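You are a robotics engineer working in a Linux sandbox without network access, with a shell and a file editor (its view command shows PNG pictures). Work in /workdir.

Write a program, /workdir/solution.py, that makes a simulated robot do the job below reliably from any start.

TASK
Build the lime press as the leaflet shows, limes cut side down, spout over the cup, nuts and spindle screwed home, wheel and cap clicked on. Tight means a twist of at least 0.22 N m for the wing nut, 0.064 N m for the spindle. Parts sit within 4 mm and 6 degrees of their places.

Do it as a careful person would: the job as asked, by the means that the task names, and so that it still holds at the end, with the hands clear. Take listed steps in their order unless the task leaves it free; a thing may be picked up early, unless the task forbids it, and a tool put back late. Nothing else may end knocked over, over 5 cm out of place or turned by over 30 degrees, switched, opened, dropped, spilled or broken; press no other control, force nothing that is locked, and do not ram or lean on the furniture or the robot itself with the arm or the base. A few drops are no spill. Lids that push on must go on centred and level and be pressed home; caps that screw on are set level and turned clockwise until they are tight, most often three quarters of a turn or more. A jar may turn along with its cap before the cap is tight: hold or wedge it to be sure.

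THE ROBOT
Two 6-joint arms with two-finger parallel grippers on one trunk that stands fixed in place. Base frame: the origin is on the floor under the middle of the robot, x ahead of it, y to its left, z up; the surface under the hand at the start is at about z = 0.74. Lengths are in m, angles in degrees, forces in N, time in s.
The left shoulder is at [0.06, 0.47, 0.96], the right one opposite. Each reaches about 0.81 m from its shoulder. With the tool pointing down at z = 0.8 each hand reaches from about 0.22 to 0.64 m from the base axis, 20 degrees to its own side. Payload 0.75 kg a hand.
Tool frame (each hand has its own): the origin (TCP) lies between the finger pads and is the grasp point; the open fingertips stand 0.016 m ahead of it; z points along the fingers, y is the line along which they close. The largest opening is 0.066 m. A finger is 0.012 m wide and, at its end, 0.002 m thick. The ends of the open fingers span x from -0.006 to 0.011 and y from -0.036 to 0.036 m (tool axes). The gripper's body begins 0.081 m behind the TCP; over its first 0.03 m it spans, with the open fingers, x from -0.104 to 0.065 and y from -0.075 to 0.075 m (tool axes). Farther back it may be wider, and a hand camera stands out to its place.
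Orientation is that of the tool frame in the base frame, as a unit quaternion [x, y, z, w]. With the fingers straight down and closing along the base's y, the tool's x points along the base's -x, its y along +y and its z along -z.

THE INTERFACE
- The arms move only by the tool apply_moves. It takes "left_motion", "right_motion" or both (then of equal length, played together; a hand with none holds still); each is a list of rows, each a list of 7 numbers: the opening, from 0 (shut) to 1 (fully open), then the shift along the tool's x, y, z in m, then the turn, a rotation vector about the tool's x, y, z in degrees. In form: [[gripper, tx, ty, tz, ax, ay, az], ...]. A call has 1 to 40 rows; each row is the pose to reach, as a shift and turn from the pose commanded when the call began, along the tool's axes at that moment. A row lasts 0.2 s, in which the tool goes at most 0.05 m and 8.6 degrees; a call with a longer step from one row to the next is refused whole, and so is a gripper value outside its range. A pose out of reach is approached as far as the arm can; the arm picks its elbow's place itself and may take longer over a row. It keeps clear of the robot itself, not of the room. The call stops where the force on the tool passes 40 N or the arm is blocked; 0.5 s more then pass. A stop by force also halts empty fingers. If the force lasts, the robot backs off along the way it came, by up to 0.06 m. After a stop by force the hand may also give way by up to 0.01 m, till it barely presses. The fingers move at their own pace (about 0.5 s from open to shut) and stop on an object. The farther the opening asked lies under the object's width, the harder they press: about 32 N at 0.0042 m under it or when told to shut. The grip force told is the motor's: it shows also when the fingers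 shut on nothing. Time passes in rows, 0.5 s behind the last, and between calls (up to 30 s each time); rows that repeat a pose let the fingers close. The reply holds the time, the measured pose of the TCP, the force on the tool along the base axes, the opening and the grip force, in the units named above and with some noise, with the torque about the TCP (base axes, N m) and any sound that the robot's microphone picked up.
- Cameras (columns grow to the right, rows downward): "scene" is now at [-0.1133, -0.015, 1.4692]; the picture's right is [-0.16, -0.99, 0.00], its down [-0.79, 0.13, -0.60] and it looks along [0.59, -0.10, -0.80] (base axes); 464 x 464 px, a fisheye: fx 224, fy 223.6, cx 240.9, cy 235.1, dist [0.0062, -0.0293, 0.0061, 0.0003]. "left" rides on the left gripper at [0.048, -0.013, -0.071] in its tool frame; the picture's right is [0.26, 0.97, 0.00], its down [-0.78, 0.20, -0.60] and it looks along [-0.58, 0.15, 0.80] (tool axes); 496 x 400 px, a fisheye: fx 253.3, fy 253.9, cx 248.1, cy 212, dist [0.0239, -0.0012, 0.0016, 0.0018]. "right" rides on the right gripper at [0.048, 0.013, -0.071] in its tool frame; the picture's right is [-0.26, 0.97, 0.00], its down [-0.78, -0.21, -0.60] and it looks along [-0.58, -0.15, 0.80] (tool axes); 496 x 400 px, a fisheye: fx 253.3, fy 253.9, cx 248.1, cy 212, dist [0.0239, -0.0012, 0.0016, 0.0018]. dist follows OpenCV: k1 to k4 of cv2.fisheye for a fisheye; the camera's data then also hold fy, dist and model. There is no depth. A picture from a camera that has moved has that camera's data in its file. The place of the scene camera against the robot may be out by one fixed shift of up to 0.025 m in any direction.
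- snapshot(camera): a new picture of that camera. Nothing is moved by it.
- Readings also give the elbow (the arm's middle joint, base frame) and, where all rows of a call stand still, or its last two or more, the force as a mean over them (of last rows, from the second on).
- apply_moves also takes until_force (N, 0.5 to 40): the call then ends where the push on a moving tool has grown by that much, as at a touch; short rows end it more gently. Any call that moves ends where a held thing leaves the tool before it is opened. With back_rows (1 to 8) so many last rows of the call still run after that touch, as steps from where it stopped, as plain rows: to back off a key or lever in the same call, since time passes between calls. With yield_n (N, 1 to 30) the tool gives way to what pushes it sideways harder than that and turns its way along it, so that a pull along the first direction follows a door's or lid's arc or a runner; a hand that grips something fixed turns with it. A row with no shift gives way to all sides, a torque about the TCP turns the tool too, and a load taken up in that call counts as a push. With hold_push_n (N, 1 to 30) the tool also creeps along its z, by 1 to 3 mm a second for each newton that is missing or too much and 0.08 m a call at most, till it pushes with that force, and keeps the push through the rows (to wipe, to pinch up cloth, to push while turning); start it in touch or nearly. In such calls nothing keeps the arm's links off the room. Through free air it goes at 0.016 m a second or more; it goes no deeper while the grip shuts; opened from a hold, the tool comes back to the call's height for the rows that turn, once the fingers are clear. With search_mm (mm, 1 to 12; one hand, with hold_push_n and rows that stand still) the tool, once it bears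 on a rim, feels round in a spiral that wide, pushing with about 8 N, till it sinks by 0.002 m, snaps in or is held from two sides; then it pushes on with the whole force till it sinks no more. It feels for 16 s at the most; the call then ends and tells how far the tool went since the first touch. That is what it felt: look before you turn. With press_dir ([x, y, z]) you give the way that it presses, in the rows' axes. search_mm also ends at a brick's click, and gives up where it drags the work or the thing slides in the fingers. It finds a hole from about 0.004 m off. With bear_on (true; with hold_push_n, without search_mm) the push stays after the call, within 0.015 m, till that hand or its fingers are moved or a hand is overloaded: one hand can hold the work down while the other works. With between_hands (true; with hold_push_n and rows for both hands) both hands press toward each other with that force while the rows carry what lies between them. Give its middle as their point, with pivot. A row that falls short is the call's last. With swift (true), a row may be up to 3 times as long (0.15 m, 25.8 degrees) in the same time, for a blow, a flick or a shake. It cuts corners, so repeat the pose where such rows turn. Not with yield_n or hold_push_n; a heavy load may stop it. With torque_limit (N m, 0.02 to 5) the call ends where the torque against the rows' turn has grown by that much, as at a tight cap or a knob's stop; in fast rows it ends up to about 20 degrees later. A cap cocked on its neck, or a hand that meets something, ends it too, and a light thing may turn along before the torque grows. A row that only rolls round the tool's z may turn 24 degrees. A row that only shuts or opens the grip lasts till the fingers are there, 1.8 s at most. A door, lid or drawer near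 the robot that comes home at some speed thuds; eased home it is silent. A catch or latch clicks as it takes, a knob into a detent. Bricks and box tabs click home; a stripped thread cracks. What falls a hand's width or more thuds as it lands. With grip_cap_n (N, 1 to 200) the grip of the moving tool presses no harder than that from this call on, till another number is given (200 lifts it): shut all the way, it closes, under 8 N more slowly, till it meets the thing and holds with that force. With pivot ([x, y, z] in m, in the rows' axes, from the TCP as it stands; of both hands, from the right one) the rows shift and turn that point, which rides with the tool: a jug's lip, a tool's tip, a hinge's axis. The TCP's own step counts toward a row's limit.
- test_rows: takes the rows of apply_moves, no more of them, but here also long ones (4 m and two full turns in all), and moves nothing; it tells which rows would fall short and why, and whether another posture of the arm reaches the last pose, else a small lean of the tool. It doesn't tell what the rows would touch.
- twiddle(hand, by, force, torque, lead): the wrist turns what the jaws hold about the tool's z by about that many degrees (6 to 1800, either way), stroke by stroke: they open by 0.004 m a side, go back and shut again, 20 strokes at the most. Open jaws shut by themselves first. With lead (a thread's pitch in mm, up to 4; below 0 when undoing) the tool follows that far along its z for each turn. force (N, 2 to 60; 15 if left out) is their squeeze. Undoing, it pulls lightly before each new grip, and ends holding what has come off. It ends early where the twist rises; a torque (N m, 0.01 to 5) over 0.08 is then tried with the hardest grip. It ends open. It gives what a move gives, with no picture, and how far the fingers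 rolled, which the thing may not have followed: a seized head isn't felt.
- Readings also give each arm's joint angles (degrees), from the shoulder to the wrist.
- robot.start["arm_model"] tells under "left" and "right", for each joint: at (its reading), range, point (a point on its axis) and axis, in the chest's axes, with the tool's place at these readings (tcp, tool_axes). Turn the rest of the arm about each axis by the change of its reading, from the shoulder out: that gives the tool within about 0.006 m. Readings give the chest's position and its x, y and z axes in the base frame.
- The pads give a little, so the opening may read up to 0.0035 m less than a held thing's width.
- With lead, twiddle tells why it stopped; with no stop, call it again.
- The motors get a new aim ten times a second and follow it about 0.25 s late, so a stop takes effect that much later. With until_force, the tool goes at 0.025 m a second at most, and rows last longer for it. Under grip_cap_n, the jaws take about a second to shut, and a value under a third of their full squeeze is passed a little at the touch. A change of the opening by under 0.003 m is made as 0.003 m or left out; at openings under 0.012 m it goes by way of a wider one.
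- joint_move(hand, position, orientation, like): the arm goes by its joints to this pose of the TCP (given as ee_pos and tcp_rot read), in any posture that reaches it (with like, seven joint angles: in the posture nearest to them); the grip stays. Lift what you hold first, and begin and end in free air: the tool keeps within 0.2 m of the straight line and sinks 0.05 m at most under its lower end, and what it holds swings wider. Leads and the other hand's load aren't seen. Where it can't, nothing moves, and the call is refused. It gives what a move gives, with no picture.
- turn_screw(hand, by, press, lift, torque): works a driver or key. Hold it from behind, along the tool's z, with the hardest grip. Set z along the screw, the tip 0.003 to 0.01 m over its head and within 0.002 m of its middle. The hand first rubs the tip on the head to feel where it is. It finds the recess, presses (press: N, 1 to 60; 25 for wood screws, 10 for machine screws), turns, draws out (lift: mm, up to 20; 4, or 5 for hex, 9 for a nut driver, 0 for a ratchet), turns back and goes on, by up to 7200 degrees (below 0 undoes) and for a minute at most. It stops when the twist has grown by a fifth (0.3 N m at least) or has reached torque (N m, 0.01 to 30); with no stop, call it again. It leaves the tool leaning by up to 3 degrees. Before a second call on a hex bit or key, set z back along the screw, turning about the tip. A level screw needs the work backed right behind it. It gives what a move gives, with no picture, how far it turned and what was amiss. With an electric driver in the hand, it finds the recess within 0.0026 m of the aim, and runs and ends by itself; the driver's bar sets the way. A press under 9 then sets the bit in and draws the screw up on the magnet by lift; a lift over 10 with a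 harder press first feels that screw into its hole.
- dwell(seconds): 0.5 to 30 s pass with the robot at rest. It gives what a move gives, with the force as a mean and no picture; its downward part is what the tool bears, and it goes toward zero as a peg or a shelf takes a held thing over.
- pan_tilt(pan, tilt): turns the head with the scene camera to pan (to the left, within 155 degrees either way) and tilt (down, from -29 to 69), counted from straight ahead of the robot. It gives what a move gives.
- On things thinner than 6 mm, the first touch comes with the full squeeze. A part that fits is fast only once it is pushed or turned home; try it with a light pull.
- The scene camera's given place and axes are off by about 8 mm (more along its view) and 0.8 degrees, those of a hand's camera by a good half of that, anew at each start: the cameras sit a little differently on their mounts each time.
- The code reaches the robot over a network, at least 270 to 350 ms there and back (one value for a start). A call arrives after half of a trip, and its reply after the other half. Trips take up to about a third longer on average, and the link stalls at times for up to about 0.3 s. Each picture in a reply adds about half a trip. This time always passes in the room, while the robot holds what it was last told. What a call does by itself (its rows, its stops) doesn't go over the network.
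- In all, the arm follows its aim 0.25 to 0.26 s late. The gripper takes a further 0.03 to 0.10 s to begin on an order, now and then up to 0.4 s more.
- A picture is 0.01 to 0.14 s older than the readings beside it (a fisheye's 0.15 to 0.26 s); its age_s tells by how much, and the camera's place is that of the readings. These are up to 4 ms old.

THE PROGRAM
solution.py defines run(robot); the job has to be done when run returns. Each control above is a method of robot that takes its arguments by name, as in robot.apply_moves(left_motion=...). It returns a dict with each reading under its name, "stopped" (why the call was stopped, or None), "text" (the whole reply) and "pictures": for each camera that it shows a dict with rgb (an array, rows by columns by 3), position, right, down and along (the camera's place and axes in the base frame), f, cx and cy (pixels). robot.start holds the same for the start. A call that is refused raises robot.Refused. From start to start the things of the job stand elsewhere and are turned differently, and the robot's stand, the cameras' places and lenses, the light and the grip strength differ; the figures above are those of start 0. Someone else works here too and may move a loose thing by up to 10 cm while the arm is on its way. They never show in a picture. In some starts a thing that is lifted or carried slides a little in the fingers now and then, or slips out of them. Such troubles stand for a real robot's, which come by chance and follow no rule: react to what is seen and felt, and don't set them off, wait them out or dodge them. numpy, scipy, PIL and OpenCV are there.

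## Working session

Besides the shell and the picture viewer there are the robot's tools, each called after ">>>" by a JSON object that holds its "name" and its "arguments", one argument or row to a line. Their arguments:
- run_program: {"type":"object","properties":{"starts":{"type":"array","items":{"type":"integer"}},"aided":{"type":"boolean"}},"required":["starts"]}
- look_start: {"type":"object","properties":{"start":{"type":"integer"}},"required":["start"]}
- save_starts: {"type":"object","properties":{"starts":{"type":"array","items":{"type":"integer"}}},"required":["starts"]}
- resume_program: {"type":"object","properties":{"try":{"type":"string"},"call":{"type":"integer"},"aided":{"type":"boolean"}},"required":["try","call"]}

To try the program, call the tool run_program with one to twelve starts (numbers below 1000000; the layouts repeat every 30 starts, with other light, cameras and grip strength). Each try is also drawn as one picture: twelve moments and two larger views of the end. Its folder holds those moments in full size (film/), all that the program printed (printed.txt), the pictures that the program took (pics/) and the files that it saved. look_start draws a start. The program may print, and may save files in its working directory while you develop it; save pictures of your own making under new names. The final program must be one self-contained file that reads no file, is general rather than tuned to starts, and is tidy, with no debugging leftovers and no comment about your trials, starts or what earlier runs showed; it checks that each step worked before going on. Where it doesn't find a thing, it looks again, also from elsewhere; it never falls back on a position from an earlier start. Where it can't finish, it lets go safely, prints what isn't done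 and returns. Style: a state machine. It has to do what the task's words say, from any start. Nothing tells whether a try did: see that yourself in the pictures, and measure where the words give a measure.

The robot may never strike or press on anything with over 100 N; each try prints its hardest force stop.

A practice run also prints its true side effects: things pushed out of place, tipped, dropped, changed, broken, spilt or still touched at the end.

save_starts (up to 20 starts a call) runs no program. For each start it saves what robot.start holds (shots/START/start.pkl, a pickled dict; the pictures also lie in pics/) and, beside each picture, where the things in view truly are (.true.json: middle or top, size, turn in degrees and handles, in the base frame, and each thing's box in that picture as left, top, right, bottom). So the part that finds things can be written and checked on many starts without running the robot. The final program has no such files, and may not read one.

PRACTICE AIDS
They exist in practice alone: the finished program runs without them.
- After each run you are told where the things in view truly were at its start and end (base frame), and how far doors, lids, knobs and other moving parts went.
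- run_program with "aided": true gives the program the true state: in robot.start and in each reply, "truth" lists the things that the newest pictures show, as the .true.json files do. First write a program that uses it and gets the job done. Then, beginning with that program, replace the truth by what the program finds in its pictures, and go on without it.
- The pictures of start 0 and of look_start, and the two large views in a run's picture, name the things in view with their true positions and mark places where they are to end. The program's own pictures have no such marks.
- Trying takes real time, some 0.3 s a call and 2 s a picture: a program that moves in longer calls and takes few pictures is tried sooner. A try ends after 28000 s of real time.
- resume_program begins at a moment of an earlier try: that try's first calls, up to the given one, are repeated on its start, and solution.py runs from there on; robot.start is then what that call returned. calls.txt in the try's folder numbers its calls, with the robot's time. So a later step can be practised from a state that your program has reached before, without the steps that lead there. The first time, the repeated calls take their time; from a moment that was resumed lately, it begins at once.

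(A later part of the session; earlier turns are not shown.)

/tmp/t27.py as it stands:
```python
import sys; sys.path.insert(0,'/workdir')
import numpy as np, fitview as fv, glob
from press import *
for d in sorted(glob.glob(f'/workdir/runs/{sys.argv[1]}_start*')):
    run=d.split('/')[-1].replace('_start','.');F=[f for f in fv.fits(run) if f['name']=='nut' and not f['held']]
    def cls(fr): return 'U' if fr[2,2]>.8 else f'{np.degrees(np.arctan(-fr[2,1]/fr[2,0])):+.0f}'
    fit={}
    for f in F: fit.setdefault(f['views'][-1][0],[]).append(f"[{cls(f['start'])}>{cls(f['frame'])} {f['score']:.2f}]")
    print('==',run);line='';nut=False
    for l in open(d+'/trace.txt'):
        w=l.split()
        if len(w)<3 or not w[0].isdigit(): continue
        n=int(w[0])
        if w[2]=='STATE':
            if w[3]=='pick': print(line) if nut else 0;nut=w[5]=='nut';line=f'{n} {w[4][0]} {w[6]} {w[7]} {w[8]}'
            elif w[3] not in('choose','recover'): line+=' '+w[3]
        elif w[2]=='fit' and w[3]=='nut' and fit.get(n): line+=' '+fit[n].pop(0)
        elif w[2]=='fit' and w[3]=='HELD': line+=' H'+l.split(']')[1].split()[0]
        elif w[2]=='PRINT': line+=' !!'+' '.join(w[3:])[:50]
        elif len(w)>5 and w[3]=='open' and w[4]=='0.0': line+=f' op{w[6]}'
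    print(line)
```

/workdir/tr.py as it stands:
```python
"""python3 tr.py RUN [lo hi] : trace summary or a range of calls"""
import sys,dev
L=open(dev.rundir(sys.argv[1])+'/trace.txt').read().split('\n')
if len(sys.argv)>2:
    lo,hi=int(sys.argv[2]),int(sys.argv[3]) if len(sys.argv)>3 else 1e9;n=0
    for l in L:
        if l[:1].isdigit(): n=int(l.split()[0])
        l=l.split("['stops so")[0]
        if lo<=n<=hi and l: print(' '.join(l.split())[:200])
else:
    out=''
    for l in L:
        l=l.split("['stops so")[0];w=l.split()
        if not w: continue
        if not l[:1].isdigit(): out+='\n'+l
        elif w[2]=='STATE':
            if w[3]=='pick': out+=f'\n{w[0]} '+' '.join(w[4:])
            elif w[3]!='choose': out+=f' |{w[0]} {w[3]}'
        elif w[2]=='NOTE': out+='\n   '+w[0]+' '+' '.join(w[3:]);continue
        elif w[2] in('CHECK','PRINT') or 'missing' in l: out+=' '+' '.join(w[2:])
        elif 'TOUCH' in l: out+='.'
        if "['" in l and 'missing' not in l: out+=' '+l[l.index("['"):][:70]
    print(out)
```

```bash
cd /workdir && cat src/55_grasps.py src/16_parts.py
```

```text
# ---------------------------------------------------------------- grasps and seats

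PAD_MIDDLE, FINGER_END = 3.2, 16
SLIGHT = (0, -10, 10, -20, 20, -30, 30, -40, 40, 50)
SIDEWAYS = tuple(sign * lean for lean in (46, 55, 70, 90, 110, 125, 134, 140) for sign in (-1, 1))
STEEP = (40, 46, 55, 125, 134, 140)
ALL_ROUND = (0, -15, 15, -30, 30, -40, 40, *SIDEWAYS)


@dataclass(eq=False)
class Grasp:
    """The tool's pose in a part's frame, the width between the pads, the cost of using the grasp at all, the cost
    of seating the part with it, and the most force that the fingers may use."""
    tool: np.ndarray
    width: float
    cost: float
    seating: float
    squeeze: float = FULL_SQUEEZE

    def holds(self, arm, within):
        """Whether an arm's shut fingers stand about as far apart as they should."""
        return abs(arm.opening + 1.5 * MM - self.width) < within and arm.opening > 0.5 * MM


def pinches(at, width, depth, leans, seating=30, yaws=(0,), cost=0.0, roll=0, pad=PAD_MIDDLE):
    """Grasps about a point of a part (mm), the fingertips a depth beyond it; the part can be seated with those
    that lean no more than the given angle."""
    return [Grasp(pose(axes=turn(Z, yaw * DEG))
                  @ pose(np.array(at) * MM, turn(Y, roll * DEG) @ turn(Z, np.sign(roll) * np.pi / 2)
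                         @ pointing_down(0, lean * DEG))
                  @ pose(np.array([-pad, 0, depth - FINGER_END]) * MM),
                  width * MM, cost, (lean / 25) ** 2 if abs(lean) <= seating else np.inf)
            for lean in leans for yaw in yaws]


def wall_pinches(radius, height, width, depth, yaws):
    return [grasp for side in (1, -1) for grasp in pinches(
        (0, side * radius, height), width, depth, SLIGHT, yaws=[yaw - side * 90 for yaw in yaws])]


def either_way(grasps):
    """Grasps, and the same ones with the hand turned half round."""
    flip = pose((PAD_MIDDLE * MM, 0, 0), turn(Z, np.pi)) @ pose((-PAD_MIDDLE * MM, 0, 0))
    return grasps + [replace(grasp, tool=grasp.tool @ flip) for grasp in grasps]


def end_pinches(height, depth, leans, over_axis=0.0):
    """Grasps of a lying part by its two end faces."""
    return either_way(pinches((over_axis, 0, height / 2), height, depth, leans, -1, cost=1 + over_axis / 2, roll=90))


def skew_pinches(at, width, depth, skew, leans, cost):
    """Grasps of a part that are turned to either side of square."""
    frames = [pose(np.array(at) * [1, side, 1] * MM, turn(X, side * skew * DEG)) for side in (1, -1)]
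    square = pinches((0, 0, 0), width, depth, [sign * lean for lean in leans for sign in (-1, 1)])
    return [Grasp(frame @ grasp.tool, width * MM, cost, np.inf) for frame in frames for grasp in square]


def gently(squeeze, grasps):
    return [replace(grasp, squeeze=squeeze) for grasp in grasps]


GRASPS = {
    "cup": pinches((0, 0, 32), 50.5, 6, ALL_ROUND),
    "strainer": pinches((0, 0, 18), 55, 5.5, SLIGHT),
    "pan": wall_pinches(74.5, 22, 2.7, 8, range(40, 321, 20)),
    "ring": wall_pinches(57.5, 41, 3.5, 10, [0]),
    "sieve": pinches((0, 0, 16), 11, 8, SLIGHT),
    "lime": gently(20, pinches((0, 0, 7), 44, 3, (0, -12, 12, -25, 25, -38, 38, 50))),
    "plate": pinches((0, 0, 27), 23, 9, SLIGHT),
    "sleeve": (pinches((0, 0, 39), 17.8, 8, SLIGHT, 10) + pinches((0, 0, 36), 17.8, 4, ALL_ROUND[5:], -1)
               + pinches((0, 0, 14), 17.8, 4, SIDEWAYS, -1) + end_pinches(50, 6, (0, -20, 20, -40, 40, -50, 50))),
    "crossbar": pinches((0, 0, 9), 30, 6, SLIGHT, 10, [90]),
    "washer": pinches((0, 0, 1.5), 21.2, 1.5, SLIGHT[:7], 10),
    "nut": (pinches((0, 0, 6.5), 16.9, 4.5, SLIGHT[:7], 0, [90], pad=1)
            + gently(16, pinches((0, 0, 16), 39, 7.3, ALL_ROUND, -1)
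                     + pinches((0, 0, 16), 39, 4.5, ALL_ROUND[5:], -1, cost=4)
                     + pinches((0, 0, 16), 38, 7.3, (*STEEP, *-np.array(STEEP)), -1, (-19, 19), 9)
                     + skew_pinches((0, 0.85, 12.5), 38, 7.3, 20, STEEP, 3)
                     + skew_pinches((0, 3.7, 11.45), 33.6, 7.3, 45, STEEP, 3))
            + skew_pinches((0, 15, 17.7), 9.9, 4.5, -15, (42, 48, 55), 1)
            + skew_pinches((0, 15.4, 19.3), 9.9, 4.5, -15, (70, 90), 2)
            + skew_pinches((0, 3.7, 11.45), 33.6, 3.5, 45, (44, 55, 90, 125, 136), 5)
            + end_pinches(11.3, 5, (0, -20, 20)) + end_pinches(11.3, 3, (-35, 35, -45, 45, -50, 50), 5.5)),
    "spindle": (pinches((0, 0, 55), 28, 4, [0], pad=1) + pinches((0, 0, 53.5), 28, 10, ALL_ROUND[3:], 50)
                + [grasp for height, width, depth, cost in ((76, 9.2, 9, 1), (76, 9.2, 5, 3.5), (30, 13.8, 8, 1),
                                                            (30, 13.8, 5, 2.5), (12, 13.8, 4, 3))
                   for grasp in pinches((0, 0, height), width, depth, SIDEWAYS, -1, cost=cost)]),
    "wheel": pinches((0, 0, 8), 55.8, 5, SLIGHT, 10),
    "cap": pinches((0, 0, 9), 18, 5, ALL_ROUND, 10) + pinches((0, 0, 17.5), 18, 7, (-50, 50, 58), 0, (0, 5, 10), 2),
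}


def is_free(grasp, kind):
    """Whether nothing of a part but the place that is gripped comes against the fingers."""
    x, y, z = carry(inverse(grasp.tool), kind.points).T / MM
    back = FINGER_END - z
    outward = np.abs(y) - grasp.width / MM / 2
    beside = (back > 0) & (x > -1.3 - 0.38 * back) & (x < 9 + 0.27 * back) & (outward < 10 + 0.44 * back)
    return (outward - 0.1 * back)[beside].max() < 1.2


GRASPS = {name: [grasp for grasp in grasps if is_free(grasp, KINDS[name])] for name, grasps in GRASPS.items()}
GRASPS["spout"] = either_way(pinches((92, 0, 19), 27.4, 5, SLIGHT))
GRASPS["rim"] = wall_pinches(57.5, 46, 3.5, 4, [0])
NUDGES = {"ring": "rim", "plate": "plate"}


def symmetries(name):
    """The turns of a part's frame that leave the part as it is."""
    count = {"base": 1, "pan": 1, "spout": 1, "crossbar": 2, "nut": 2}.get(name, 24)
    return pose(axes=turn(Z, np.arange(count) * 2 * np.pi / count))


@dataclass(eq=False)
class Seat:
    """Where a part belongs (mm, in the base's frame), how far above that it begins to go in, its play there, how
    far above its place it is let go, and the part that it goes into, if that isn't the base."""
    name: str
    place: tuple
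    entry: float
    play: float
    release: float = 0
    guide: str = None

    def on(self, base):
        return base.frame @ pose(np.array(self.place) * MM)

    def offset(self, thing, base):
        """Where a thing is, in mm from its place."""
        return (inverse(self.on(base)) @ thing.frame)[:3, 3] / MM


@dataclass
class Thread:
    """The pitch of a threaded part, the twist that it is tightened to, the turn of a stroke, the most strokes that it
    can take, and how wide the fingers open to go back."""
    pitch: float
    tight: float
    sweep: float
    strokes: int
    opening: float


THREADS = {"nut": Thread(1.25 * MM, 0.22, 180 * DEG, 22, 50 * MM),
           "spindle": Thread(4 * MM, 0.11, 280 * DEG, 12, 42 * MM)}
PUSH_FITS = {"wheel": 30, "cap": 19}
POSTS = (-POST_SPAN, POST_SPAN)
SEATS = [Seat("cup", (CUP_AHEAD, 0, 15), 4, 1.5), Seat("strainer", (CUP_AHEAD, 0, 44), 11, 2, guide="cup"),
         Seat("pan", (0, 0, 66), 6, 1.2), Seat("ring", (0, 0, 76), 7, 1.6, guide="pan"),
         Seat("sieve", (0, 0, 76), 50, 1.8, guide="ring"),
         *[Seat("lime", turn(Z, yaw * DEG) @ (30, 0, 80), 8, 2, 2, "ring") for yaw in (0, 120, 240)],
         Seat("plate", (0, 0, 105.6), 20.4, 1.8, guide="ring"),
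         *[Seat("sleeve", (0, y, 112), 83, 0.8) for y in POSTS], Seat("crossbar", (0, 0, 162), 33, 0.9),
         *[Seat("washer", (0, y, 178), 17, 0.8, 2) for y in POSTS],
         *[Seat("nut", (0, y, 181), 14, 0.8, 10) for y in POSTS],
         Seat("spindle", (0, 0, 148.3), 33.7, 1.2, 22, "crossbar"),
         Seat("wheel", (0, 0, 209.8), 26.5, 0.8, guide="crossbar"), Seat("cap", (0, 0, 227.3), 9.3, 0.8, guide="wheel")]


# ---------------------------------------------------------------- the parts, in mm, each as it stands when built in

POST_SPAN, CUP_AHEAD = 93.8, 111.5
WING = [(8.0, 1.5), (17.9, 8.2), (19.6, 16.9), (15.7, 23.0), (11.1, 21.0), (8.0, 12.0)]
FLAT = np.array([[0, 0, 1.0], [1, 0, 0], [0, 1, 0]])

BASE_OUTLINE = [(-65.6, -112.4), (35, -112.4), (149.6, -39.4), (149.6, 39.4), (35, 112.4), (-65.6, 112.4)]
DOME = [(22.4 * abs(np.cos(a)) ** 0.92, 25.6 * np.sin(a) ** 0.92) for a in np.linspace(0, np.pi / 2, 12)]
SPOUT = [block((75, 103), ys, zs) for ys, zs in (((-13.7, 13.7), (7, 10)), ((-13.7, -11.6), (10, 23)),
                                                 ((11.6, 13.7), (10, 23)))]
STUDS = [lathe([(2.4, 10), (2.4, 15.5), (0, 15.5)], turn(Z, yaw * DEG) @ (63.3, 0, 0)) for yaw in range(30, 360, 60)]


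class Kind(Shape):
    """A kind of thing: its colour, the height of its plainest outline, the sweep of turns in which it looks
    different when upright, and the tilts at which it may also lie, as it comes or after a fall."""

    def __init__(self, colour, level, sweep, *lofts, rests=(), falls=(), spacing=2.5):
        super().__init__(*lofts, spacing=spacing * MM)
        self.colour, self.level, self.sweep, self.small = colour, level * MM, sweep * DEG, self.radius < 0.05
        self.rests, self.falls = ([turn(Y, tilt * DEG) for tilt in tilts] for tilts in ((0, *rests), falls))
        self.fallen = False

    def reckon_with_falls(self):
        self.rests, self.falls, self.fallen = self.rests + self.falls, [], True

    def resting(self, axes, place, support=TABLE):
        """The frame with these axes that lies on a level support, its middle over a place."""
        middle = axes @ self.middle
        return pose((*(place[:2] - middle[:2]), support - (self.corners @ axes[2]).min()), axes)


KINDS = {
    "base": Kind("green", 16, 360, slab(rounded(BASE_OUTLINE, 25), 5, 12.3),
                 lathe([(0, 15), (46.8, 15), (46.8, 72), (41, 72), (41, 66), (0, 66)]),
                 tube(24.5, 29, 15, 19, (CUP_AHEAD, 0, 0)), block((0, 5), (0, 5), (0, 5)),
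                 *[lathe([(0, 15), (8.65, 15), (8.65, 112), (3.75, 112), (3.75, 195), (0, 195)], (0, y, 0))
                   for y in (-POST_SPAN, POST_SPAN)], spacing=3),
    "leaflet": Kind("paper", 8, 70, slab([(0, 0), (195, 0), (135, 265), (1, 4)], -210, 210, turn(X, np.pi / 2)),
                    spacing=5),
    "rack": Kind("wood", 8, 360, block((-55, 55), (-140, 140), (0, 8)), tube(7.5, 15.5, 8, 40, (24, 110, 0)),
                 *[lathe([(0, 8), (3.2, 8), (3.2, 22), (0, 22)], (25, y, 0)) for y in (0, 50)],
                 *[block((-46, -6), (y - 4, y + 4), (8, 16)) for y in (-18, -60)], spacing=3),
    "board": Kind("white", 8, 180, block((-38, 38), (-95, 95), (0, 8)), spacing=3),
    "pan": Kind("steel", 28, 0, lathe([(0, 0), (40, 0), (40, 7), (75.8, 7), (75.8, 9.8), (0, 9.8)]),
                open_tube(73.1, 75.8, 9.8, 28, 9.1), *SPOUT, *STUDS, spacing=3),
    "ring": Kind("steel", 50, 0, tube(55.8, 59.2, 0, 50), spacing=3),
    "plate": Kind("green", 4, 0, lathe([(0, 0), (53.6, 0), (53.6, 5.5), (15.7, 5.8), (11.8, 12), (11.3, 39), (0, 39)])),
    "sieve": Kind("brass", 4, 0, lathe([(0, 0), (53.8, 0), (53.8, 3.5), (5.5, 3.5), (5.5, 24), (0, 24)])),
    "crossbar": Kind("green", 16, 180, block((-15, 15), (-110, 110), (0, 16)), tube(7.6, 14.1, 16, 19.7),
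                     *[tube(4.69, 4.7, 16, 16.01, (0, y, 0)) for y in (-POST_SPAN, POST_SPAN)]),
    "lime": Kind("lime", 8, 0, lathe([(0, 0), *DOME]), spacing=2),
    "wheel": Kind("black", 16, 0, tube(20.9, 27.9, 1, 14.5), tube(5.4, 11, 0, 16), spacing=2),
    "strainer": Kind("black", 28, 0, lathe([(15, 0), (16, 0), (21, 11), (27.5, 11), (27.5, 23), (26, 23),
                                            (26, 12.3), (20.2, 12.3), (15, 0)]), spacing=2),
    "cup": Kind("steel", 40, 0, lathe([(0, 0), (22.8, 0), (25.8, 40), (24.8, 40), (21.8, 1.5), (0, 1.5)]),
                falls=[86, 180], spacing=2),
    "cap": Kind("red", 16, 0, lathe([(5.2, 0), (9, 0), (9, 13.5), (5, 18), (0, 18)]), falls=[90, 180], spacing=1),
    "sleeve": Kind("brass", 50, 0, tube(4.4, 8.9, 0, 50), rests=[90], spacing=1.5),
    "washer": Kind("steel", 16, 0, tube(4.4, 10.6, 0, 3), spacing=1),
    "spindle": Kind("steel", 16, 0, lathe([(0, 0), (3.6, 0), (6.9, 3.7), (6.9, 46), (13.8, 46), (13.8, 61.4),
                                           (4.8, 61.4), (4.8, 88), (0, 88)]), rests=[85], spacing=1.5),
    "nut": Kind("steel", 16, 180, tube(4.3, 8.45, 0, 11.3), slab(WING, -1.7, 1.7, FLAT),
                slab(WING, -1.7, 1.7, turn(Z, np.pi) @ FLAT), rests=[90], spacing=1),
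}
COUNTS = {"lime": 3, "sleeve": 2, "washer": 2, "nut": 2}
FIXTURES = ("leaflet", "rack", "board")
LYING_NUT = [turn(Y, 90 * DEG) @ turn(Z, roll * DEG) for roll in (0, -19, 19)]
SUPPORTS = {"rack": (8, 16), "board": (8,), "base": (15,)}


@dataclass(eq=False)
class Thing:
    name: str
    frame: np.ndarray
    score: float = 0.0
    seat: object = None

    @property
    def kind(self):
        return KINDS[self.name]

    @property
    def middle(self):
        return carry(self.frame, self.kind.middle)

    @property
    def points(self):
        return carry(self.frame, self.kind.points)
```

```bash
cd /workdir && python3 /tmp/t27.py 045
```

```text
== 045.57
46 r stage w39 lean40 [-0>-0 0.46] [-0>+0 0.45] op37.2 put_down H0.29 [U>U 0.51]
64 l stage w39 lean110 [-0>-19 0.31] [-19>-0 0.33] op38.8 put_down H0.37 [-0>+19 0.34]
81 l stage w10 lean50 [+19>+19 0.29] [+19>+19 0.30] op8.8 put_down H0.46 [U>U 0.34]
100 l stage w39 lean40 [U>U 0.43] [U>U 0.40] op38.8 put_down H0.45 [+0>-0 0.17] !!put_down: the nut isn't where it should be search locate
121 l stage w39 lean46 [-0>-1 0.21] [-1>-1 0.19] !!pick: the nut isn't where it should be search locate
130 l stage w39 lean55 [-0>+19 0.22] [+19>+19 0.20] !!pick: the nut isn't where it should be search locate
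143 l stage w39 lean46 [+0>-0 0.21] [-0>+0 0.19] !!pick: the nut isn't where it should be search locate
156 l stage w39 lean55 [-0>+19 0.22] [+19>+19 0.21] !!pick: the nut lies otherwise than it seemed
162 l stage w11 lean90 [+19>+14 0.24] [+14>-19 0.20] !!pick: the nut lies otherwise than it seemed
167 l stage w10 lean56 [-19>-19 0.21] [-19>+19 0.19] !!pick: the nut isn't where it should be search locate
176 l stage w39 lean40 [-0>-0 0.18] [-0>+0 0.16] !!pick: the nut isn't where it should be search locate
185 l stage w10 lean44 [+0>+1 0.19] [+0>+0 0.18] !!pick: the nut isn't where it should be search locate
198 l stage w39 lean90 [-0>+19 0.19] [-0>-0 0.19] !!pick: the nut isn't where it should be search locate
207 l stage w39 lean55 [-0>+19 0.22] [+19>+19 0.21] !!pick: the nut lies otherwise than it seemed
212 l stage w11 lean90 [+19>+15 0.26] [+15>+0 0.20] !!pick: the nut lies otherwise than it seemed
217 l stage w39 lean46 [-0>-1 0.25] [-1>+1 0.21] op38.8 !!pick: the nut has slipped out of the fingers !!clock 769.2 calls 227 cpu 269 real 684
== 045.60
42 r stage w10 lean50 [+0>-0 0.04] [+0>-0 0.04] !!pick: the nut isn't where it should be search locate
52 r stage w39 lean40 [-0>-0 0.36] [-0>+0 0.36] op38.9 put_down H0.29 [U>U 0.39]
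68 r stage w39 lean40 [-0>+19 0.45] [+19>+19 0.47] !!pick: the nut lies otherwise than it seemed
73 r stage w10 lean56 [+19>+18 0.54] [+18>+19 0.51] op9.2 put_down H0.44 [U>U 0.43]
90 r stage w39 lean46 [U>U 0.45] [U>U 0.39] op38.8 put_down H0.36 [+0>+19 0.42]
107 r stage w10 lean44 [+19>+16 0.36] [+16>+19 0.33] op8.7 put_down H0.36 [U>U 0.37]
123 r stage w39 lean46 [U>U 0.42] [U>U 0.41] op38.8 put_down H0.44 [-0>-0 0.26]
139 r stage w39 lean46 [+0>-4 0.36] [-4>-5 0.38] !!pick: the right hand has met something review
150 r stage w39 lean30 [+0>-0 0.18] [+0>+0 0.22] op38.9 put_down H0.26 [U>U 0.43]
166 r stage w10 lean50 [U>U 0.42] [U>U 0.46] op8.8 put_down H0.35 [-0>-0 0.34]
184 r stage w10 lean44 [+0>-19 0.42] [-19>-19 0.38] !!pick: the nut lies otherwise than it seemed
190 r stage w10 lean56 [-19>-19 0.37] [-19>-19 0.37] op9.2 put_down H0.58 [U>U 0.42]
208 r stage w10 lean44 [U>U 0.40] [U>U 0.41] op8.8 put_down H0.34 [-0>-19 0.45]
226 r stage w10 lean44 [-19>-19 0.31] [-19>-19 0.36] op8.7 put_down H0.49 [U>U 0.44]
243 r stage w39 lean40 [U>U 0.41] [U>U 0.42] op38.9 put_down H0.42 [-0>-19 0.34]
261 r stage w10 lean44 [-19>-19 0.39] [-19>-19 0.36] op8.8 put_down H0.33 [U>U 0.45]
280 r stage w39 lean46 [U>U 0.47] [U>U 0.49] op38.8 put_down H0.36 [-0>+0 0.15] !!put_down: the nut isn't where it should be !!clock 130.3 calls 299 cpu 175 real 614
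== 045.63
55 r stage w39 lean55 [+0>-19 0.29] [-19>-0 0.27] op37.2 put_down H0.31 [U>U 0.45]
72 r stage w39 lean134 [+0>-0 0.38] [-0>+0 0.37] op37.8 put_down H0.43 [-0>-19 0.35]
89 r stage w10 lean56 [-19>-21 0.35] [-21>-19 0.33] op9.0 put_down H0.46 [U>U 0.39]
105 r stage w39 lean40 [U>U 0.33] [U>U 0.35] op38.9 put_down H0.49 [+0>-18 0.42]
121 r stage w10 lean56 [-19>-19 0.41] [-19>-19 0.40] op8.8 put_down H0.39 [U>U 0.42]
138 r stage w39 lean46 [U>U 0.35] [U>U 0.36] op38.6 put_down H0.53 [-0>+19 0.36]
155 r stage w10 lean50 [+19>+17 0.33] [+17>+14 0.35] op9.0 put_down H0.38 [U>U 0.43]
172 r stage w39 lean55 [U>U 0.38] [U>U 0.27] op38.9 put_down H0.32 [-0>+0 0.16] !!put_down: the nut isn't where it should be search locate
194 l stage w39 lean90 [+0>-1 0.27] [-1>-1 0.26] op38.6 put_down H0.44 [+0>-0 0.35]
210 l stage w39 lean55 [+0>-0 0.41] [-0>-0 0.42] op37.6 put_down H0.40 [U>U 0.35]
228 r stage w39 lean46 [U>U 0.41] [U>U 0.33] op38.9 put_down H0.36 [+0>-18 0.35]
247 r stage w10 lean50 [-19>-19 0.28] [-19>-19 0.34] op8.8 put_down H0.43 [U>U 0.42]
265 r stage w39 lean46 [U>U 0.41] [U>U 0.37] op38.9 put_down H0.37 [+0>+19 0.39]
281 r stage w10 lean44 [+19>+19 0.34] [+19>+19 0.36] op8.8 put_down H0.37 [U>U 0.36] !!clock 626.6 calls 297 cpu 141 real 568
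== 045.78
46 r stage w10 lean44 [-19>-19 0.37] [-19>-21 0.38] op8.7 put_down H0.50 [U>U 0.44]
63 r stage w39 lean125 [-0>+0 0.41] [+0>-0 0.43] op38.9 put_down H0.53 [+0>+19 0.37]
83 l stage w10 lean44 [+19>+19 0.43] [+19>+17 0.46] op9.0 put_down H0.39 [U>U 0.39]
100 l stage w39 lean46 [U>U 0.49] [U>U 0.48] op38.7 put_down H0.48 [-0>-19 0.40]
119 l stage w10 lean44 [-19>-19 0.37] [-19>-19 0.34] op9.0 put_down H0.52 [U>U 0.50]
135 l stage w39 lean46 [U>U 0.42] [U>U 0.45] op38.7 put_down H0.52 [-0>+18 0.52]
151 l stage w10 lean56 [+19>+19 0.41] [+19>+19 0.42] op9.0 put_down H0.49 [U>U 0.44]
167 l stage w39 lean46 [U>U 0.39] [U>U 0.45] op38.7 put_down H0.44 [-0>-19 0.43]
183 l stage w10 lean44 [-19>-19 0.39] [-19>-19 0.40] op9.0 put_down H0.53 [U>U 0.50]
199 l stage w39 lean46 [U>U 0.46] [U>U 0.43] op38.7 put_down H0.46 [-0>-19 0.39]
216 l stage w10 lean56 [-19>-19 0.35] [-19>-19 0.37] op9.0 put_down H0.48 [U>U 0.51]
232 l stage w39 lean46 [U>U 0.38] [U>U 0.44] op38.7 put_down H0.54 [-0>+18 0.43]
248 l stage w10 lean56 [+19>+19 0.39] [+19>+19 0.42] op9.0 put_down H0.47 [U>U 0.44]
264 l stage w39 lean46 [U>U 0.46] [U>U 0.48] op38.7 put_down H0.48 [-0>-19 0.40]
280 l stage w10 lean44 [-19>-19 0.40] [-19>-19 0.39] op9.1 put_down H0.50 [U>U 0.51] !!clock 759.2 calls 296 cpu 147 real 562
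== 045.79
42 r stage w39 lean55 [+0>-19 0.33] [-19>-0 0.34] op39.0 put_down H0.48 [U>U 0.41]
58 r stage w10 lean50 [-0>-0 0.41] [-0>-0 0.42] op9.0 put_down !!put_down: the nut has slipped out of the fingers search locate
75 r stage w39 lean55 [+0>-19 0.33] [-19>-19 0.31] !!pick: the nut lies otherwise than it seemed
80 r stage w11 lean90 [-19>-19 0.30] [-19>-19 0.36] op10.5 put_down H0.39 [-19>-19 0.40]
96 r stage w10 lean50 [-19>-19 0.35] [-19>-19 0.39] op8.9 put_down H0.52 [U>U 0.41]
112 r stage w39 lean55 [U>U 0.46] [U>U 0.43] op38.7 put_down H0.49 [+0>+0 0.39]
128 l stage w39 lean46 [-0>-19 0.46] [-19>-18 0.46] !!pick: the nut lies otherwise than it seemed
135 r stage w11 lean90 [-19>-19 0.41] [-19>-19 0.37] op10.6 put_down H0.30 [-19>-19 0.35]
152 l stage w10 lean50 [-19>-19 0.38] [-19>-19 0.39] op9.2 put_down H0.51 [U>U 0.49]
169 l stage w39 lean40 [U>U 0.42] [U>U 0.36] op38.7 put_down H0.51 [+0>+19 0.43]
185 l stage w10 lean50 [+19>+19 0.44] [+19>+19 0.45] op9.0 put_down H0.45 [U>U 0.39]
201 r stage w39 lean40 [U>U 0.27] [U>U 0.31] op38.9 put_down H0.49 [+0>+19 0.39]
218 r stage w10 lean44 [+19>+19 0.41] [+19>+19 0.42] op8.9 put_down H0.23 [U>U 0.41]
235 l stage w39 lean40 [U>U 0.41] [U>U 0.35] op38.7 put_down H0.50 [-0>+18 0.46]
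252 l stage w10 lean56 [+19>-0 0.45] [-0>+19 0.42] op9.0 put_down H0.38 [U>U 0.41]
269 l stage w39 lean46 [U>U 0.40] [U>U 0.42] op38.7 put_down H0.40 [-0>+0 0.25]
286 l stage w39 lean46 [-0>-1 0.36] [-1>-0 0.27] op38.9 put_down H0.31 [U>U 0.44] !!clock 813.4 calls 302 cpu 179 real 624
== 045.88
51 r stage w39 lean46 [-0>-4 0.43] [-4>-3 0.39] !!pick: the right hand has met something review
62 r stage w39 lean55 [+0>-1 0.48] [-1>-1 0.44] op20.8 !!pick: the nut isn't gripped search locate
80 r stage w39 lean134 [+0>-0 0.32] [-0>-0 0.33] op39.0 put_down H0.47 [+0>+19 0.38]
97 l stage w10 lean56 [+19>+19 0.27] [+19>+19 0.28] op9.0 put_down H0.41 [U>U 0.35]
116 r stage w39 lean30 [+0>-19 0.32] [-19>-19 0.36] !!pick: the nut lies otherwise than it seemed
122 r stage w10 lean50 [-19>-19 0.35] [-19>-19 0.35] op8.5 put_down H0.44 [U>U 0.36]
140 l stage w39 lean55 [U>U 0.42] [U>U 0.41] op38.7 put_down H0.34 [+0>+0 0.28]
158 l stage w39 lean55 [-0>+19 0.33] [+19>+19 0.30] !!pick: the nut lies otherwise than it seemed
163 l stage w10 lean50 [+19>+19 0.31] [+19>+19 0.30] op9.0 put_down H0.44 [U>U 0.33]
184 l stage w39 lean55 [U>U 0.39] [U>U 0.38] op38.7 put_down H0.39 [-0>-0 0.16] !!put_down: the nut isn't where it should be search locate search locate
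234 l stage w11 lean90 [-1>-1 0.36] [-1>-1 0.33] op10.7 put_down H0.30 [-0>-0 0.30]
250 l stage w39 lean46 [+0>+19 0.32] [+19>+19 0.33] !!pick: the nut lies otherwise than it seemed
255 l stage w10 lean44 [+19>+19 0.32] [+19>+19 0.31] op9.0 put_down H0.43 [U>U 0.38]
273 l stage w39 lean40 [U>U 0.28] [U>U 0.30] op38.7 put_down H0.39 [-0>-0 0.15] !!put_down: the nut isn't where it should be !!clock 964.9 calls 291 cpu 243 real 714
```

```bash
cd /workdir && python3 tr.py 045.57 112 132 | cut -c1-200 | head -60
```

```text
112 314s/294 l 4 [273.3 176.6 762.8] err [ 0.8 -1.8 1.5] [ 0.1 0.1 -0.1] F [-3.7 3.1 3.9] op38.8
113 316s/294 l 4 TOUCH [273.3 176.6 755.3] err [-2.6 -0.2 -1.1] [-0. -0.2 0.9] F [-7.3 6.3 14.3] op38.8
114 318s/295 l open 46.0 -> 45.6 sq0 moved [-0.1 -0.5 -0. ]
115 320s/296 l 5 [272.4 176.2 798.1] err [-0.4 -0.1 -0.2] [ 0. -0.1 0.1] F [ 4.1 -2.5 -6.3] op45.6
116 320s/296 fit nut [116] 0.17 [ 0.5 0.6 -0.9] [ 2.9 -0.3 2.7] 0.1s
116 320s/296 PRINT put_down: the nut isn't where it should be
116 320s/296 STATE recover left nut stage w39 lean40
117 322s/297 l 4 [272.2 176.1 828.5] err [0.6 1.2 0.8] [ 0. -0.2 0. ] F [ 4.1 -3.3 -6.1] op45.6
117 322s/297 STATE choose
117 322s/297 STATE search
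118 327s/298 l 18 [276.8 180.6 881.4] err [-1.9 0.3 -0. ] [-0.1 -0.1 0.1] F [ 0.2 1.2 -4.4] op65.6
120 332s/300 l 14 [310.2 186.3 874.8] err [ 0.9 -0.6 0.7] [ 0.1 0.1 -0. ] F [ 0.2 -0.8 2.2] op65.6
121 332s/301 STATE locate
121 332s/315 [] missing ['spindle']
121 332s/315 STATE choose
121 332s/332 STATE pick left nut stage w39 lean46
122 356s/337 l 11 [300.2 164.7 793.7] err [ 1.2 -0.7 -0.6] [-0.1 0.3 -0.1] F [-3.2 3.2 3.7] op65.6
123 356s/338 fit nut [123] 0.21 [ 0.1 0.3 -0.6] [-2.4 -4.9 -0.4] 0.1s
124 358s/338 l 3 [274.7 179. 778.7] err [0.2 0.7 0.8] [0. 0.1 0.1] F [-2.2 2.6 3.4] op52.8
125 358s/340 fit nut [123, 125] 0.19 [-0.6 -0.4 2.5] [ 1. -3.3 0.5] 0.3s
125 358s/340 PRINT pick: the nut isn't where it should be
125 358s/340 STATE recover left nut stage w39 lean46
126 361s/340 l 4 [275.1 178.3 808. ] err [-0.3 -0.5 0.7] [ 0. -0.2 0.1] F [ 4.3 -4.2 -6. ] op52.8
126 361s/340 STATE choose
126 361s/340 STATE search
127 366s/342 l 17 [277.6 183.8 881.4] err [0.4 0.5 2.1] [ 0.2 0.1 -0.1] F [-3.6 5.4 -0.1] op66.0
129 370s/344 l 14 [311.1 189.5 874.8] err [0.3 0. 0.7] [ 0.1 0. -0.1] F [ 0.4 -0.1 3.7] op66.0
130 370s/344 STATE locate
130 370s/355 [] missing ['spindle']
130 370s/355 STATE choose
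130 370s/371 STATE pick left nut stage w39 lean55
131 396s/378 l 34 [301.8 167.1 794.9] err [ 0.2 -0.1 -0.7] [-0. 0.2 -0. ] F [2. 0. 3.] op66.0
132 396s/379 fit nut [132] 0.22 [ 0.2 -0.3 -0. ] [-20. -1.3 -4.6] 0.2s
```

```bash
cd /workdir && cat fitview.py | head -70
```

```text
"""python3 fitview.py RUN n1,n2,.. [name] [width_m] : pictures with fitted overlay (fit whose last view is n)"""
import sys,pickle,cv2,numpy as np,off,press as P
from dev import rundir,snaps
def fits(run):
    f=open(rundir(run)+'/fits.pkl','rb');out=[]
    while True:
        try: out.append(pickle.load(f))
        except EOFError: return out
class A: pass
def view(run,rec,S=None):
    n,frame,tool,op,side,mount=rec;S=S or {s['n']:s for s in snaps(run)};s=S[n]
    pic=dict(s['c']);pic['rgb']=cv2.imread(s['file'])[...,::-1];v=P.View(pic);v.frame=frame;v.tool=tool;v.opening=op;a=A();a.mount=mount;a.side=side;v.arm=a;v.n=n;return v
if __name__=='__main__':
    import os;os.system('rm -f /workdir/tmp/a.png')
    run=sys.argv[1];F=fits(run);ims=[];name=sys.argv[3] if len(sys.argv)>3 else None;w=float(sys.argv[4]) if len(sys.argv)>4 else None
    plain=len(sys.argv)>5
    for n in map(int,sys.argv[2].split(',')):
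        n=min({v[0] for f in F for v in f['views']},key=lambda k:abs(k-n))
        fs=[f for f in F if n in [v[0] for v in f['views']]];fs=[f for f in fs if f['views'][-1][0]==n] or fs
        last={}
        for f in fs: last[f['name'],f['held']]=f
        v=view(run,next(r for r in fs[0]['views'] if r[0]==n));items=[(P.KINDS[f['name']],f['frame']) for f in last.values()]
        c=[P.carry(f['frame'],P.KINDS[f['name']].middle) for f in last.values() if f['name']==name]
        ims.append(off.overlay(v,items,c[0] if c else None,w,size=500))
        if plain: ims.append(off.overlay(v,[],c[0] if c else None,w,size=500))
    off.tile(ims,3 if not plain else 4)
```

```bash
cd /workdir && python3 fitview.py 045.57 116,123,125,132 nut 0.08 1
```

```text
(no output)
```

View /workdir/tmp/a.png

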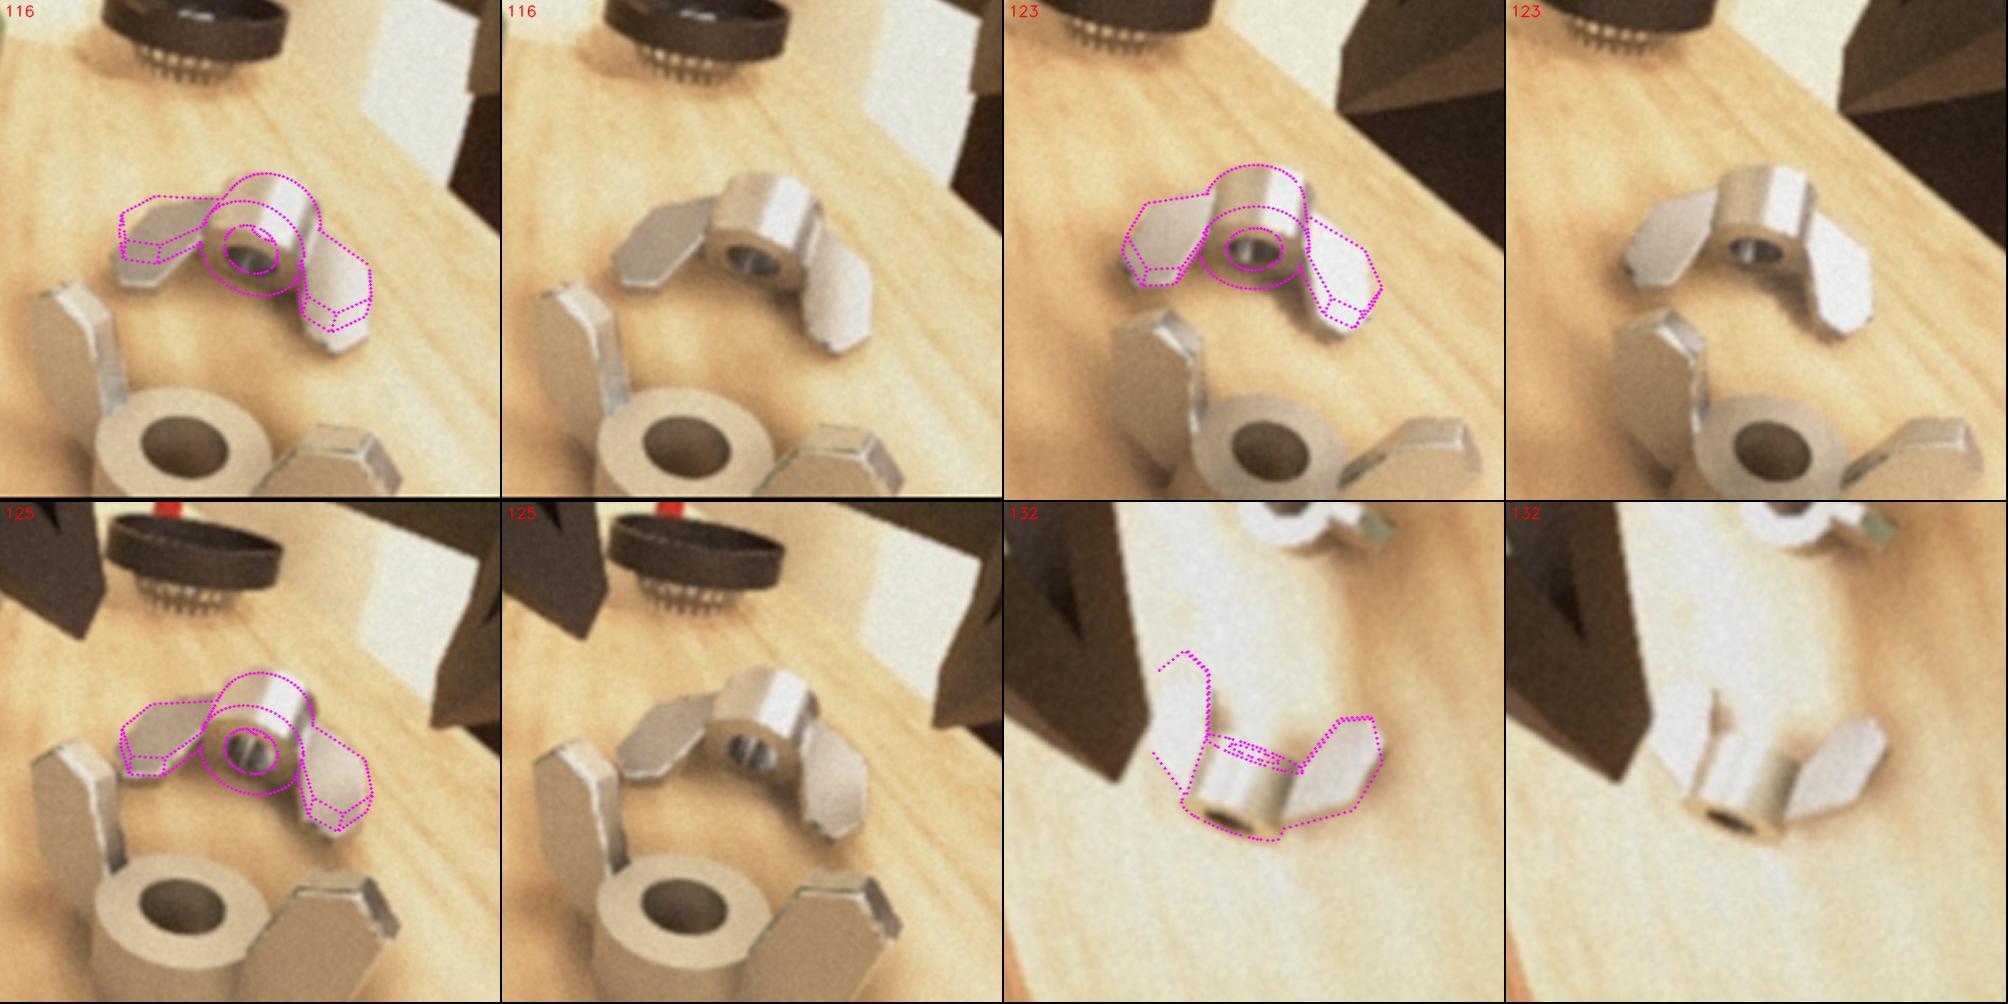

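```bash
cd /workdir && python3 fitview.py 045.88 53,55,64,66 nut 0.08 1 && cp tmp/a.png tmp/b.png && python3 tr.py 045.88 51 72 | cut -c1-170
```

```text
51 154s/185 [('leaflet', np.float64(0.32)), ('rack', np.float64(0.32)), ('nut', np.float64(0.31))] missing ['sleeve', 'spindle']
51 154s/185 STATE choose
51 154s/202 STATE pick right nut stage w39 lean46
52 172s/206 r 28 [ 597.6 -543.3 793.3] err [ 1.3 4. -1.2] [-0.4 -0.1 -0. ] F [-1.2 0.5 1.9] op66.0
53 172s/207 fit nut [53] 0.43 [ 2. -2.8 1. ] [-1.3 5.6 7. ] 0.1s
54 176s/208 r 5 [ 572. -524.7 778.3] err [ 2.5 1.8 -2. ] [-0.3 0. -0.1] F [-0.4 -0.6 2.8] op53.0
55 176s/209 fit nut [53, 55] 0.39 [ 0.3 0.4 -0.6] [-1.1 2.4 -1.3] 0.2s
56 178s/209 r 3 [ 570.1 -524.1 772.6] err [ 0.3 -2.5 1.7] [ 0.5 -0.2 -0. ] F [ 1.9 -0.5 2.1] op53.0
57 180s/210 r 5 [ 570.1 -524.1 754.7] err [10.6 3.1 -6.2] [-0.4 0.4 2.6] F [-12.5 5.1 23.5] op53.0
57 180s/210 PRINT pick: the right hand has met something
57 180s/210 STATE recover right nut stage w39 lean46
58 182s/211 r 4 [ 574.1 -525.1 796.7] err [-1.9 -0.3 1. ] [0.2 0. 0.1] F [ 8.1 -2.9 -6.4] op53.0
58 182s/211 STATE choose
58 182s/211 STATE review
59 189s/212 r 28 [ 565.3 -538.5 931.8] err [ 0.4 -0.5 0.8] [0.1 0.3 0. ] F [-12.8 0.5 -2. ] op66.0
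61 195s/214 r 16 [ 542.8 -425.4 901.7] err [0.4 0.6 0.6] [-0.1 -0.1 0.2] F [2. 1.2 2.9] op66.0
62 195s/215 STATE choose
62 195s/228 STATE pick right nut stage w39 lean55
63 210s/231 r 18 [ 547.1 -504.6 796.2] err [-0.1 0.3 -1.6] [-0.1 0.2 0.1] F [ 2.4 -0.6 3.8] op66.0
64 210s/232 fit nut [64] 0.48 [-0.7 0.6 -1.2] [ 2.5 2.5 -2.4] 0.1s
65 213s/232 r 4 [ 569.8 -524. 781.2] err [ 0.2 -1.5 -0.8] [0. 0.2 0.1] F [-7.3 2.5 3.2] op53.0
66 213s/233 fit nut [64, 66] 0.44 [ 0.7 -0.2 -0.8] [0. 1.4 0.8] 0.2s
67 216s/234 r 2 [ 570.6 -524.9 776.9] err [-0. -1.2 0. ] [ 0.1 -0.1 0.1] F [-7.5 2.7 2.9] op53.0
68 218s/234 r 5 [ 570.6 -524.9 758.6] err [-0.1 -1.2 -0.4] [ 0.2 -0.2 0.4] F [-7. 2.9 3.3] op53.0
69 220s/235 r 3 TOUCH [ 570.6 -524.9 754.6] err [ 2.1 1.2 -2.7] [-0.1 0.2 -0.4] F [-10.3 1.6 10.7] op52.0
70 222s/235 r open 0.0 -> 20.8 sq1 moved [-0.6 5. -0.4]
70 222s/235 PRINT pick: the nut isn't gripped
70 222s/235 STATE recover right nut stage w39 lean55
71 223s/236 r open 27.8 -> 27.0 sq0 moved [-0. -1.8 0.1]
72 225s/237 r 4 [ 573.8 -528. 787.8] err [-2.3 -0.7 2.4] [ 0.2 -0.1 0.5] F [ 5.6 -0.9 -5.8] op28.0
72 225s/237 STATE choose
72 225s/237 STATE search
```

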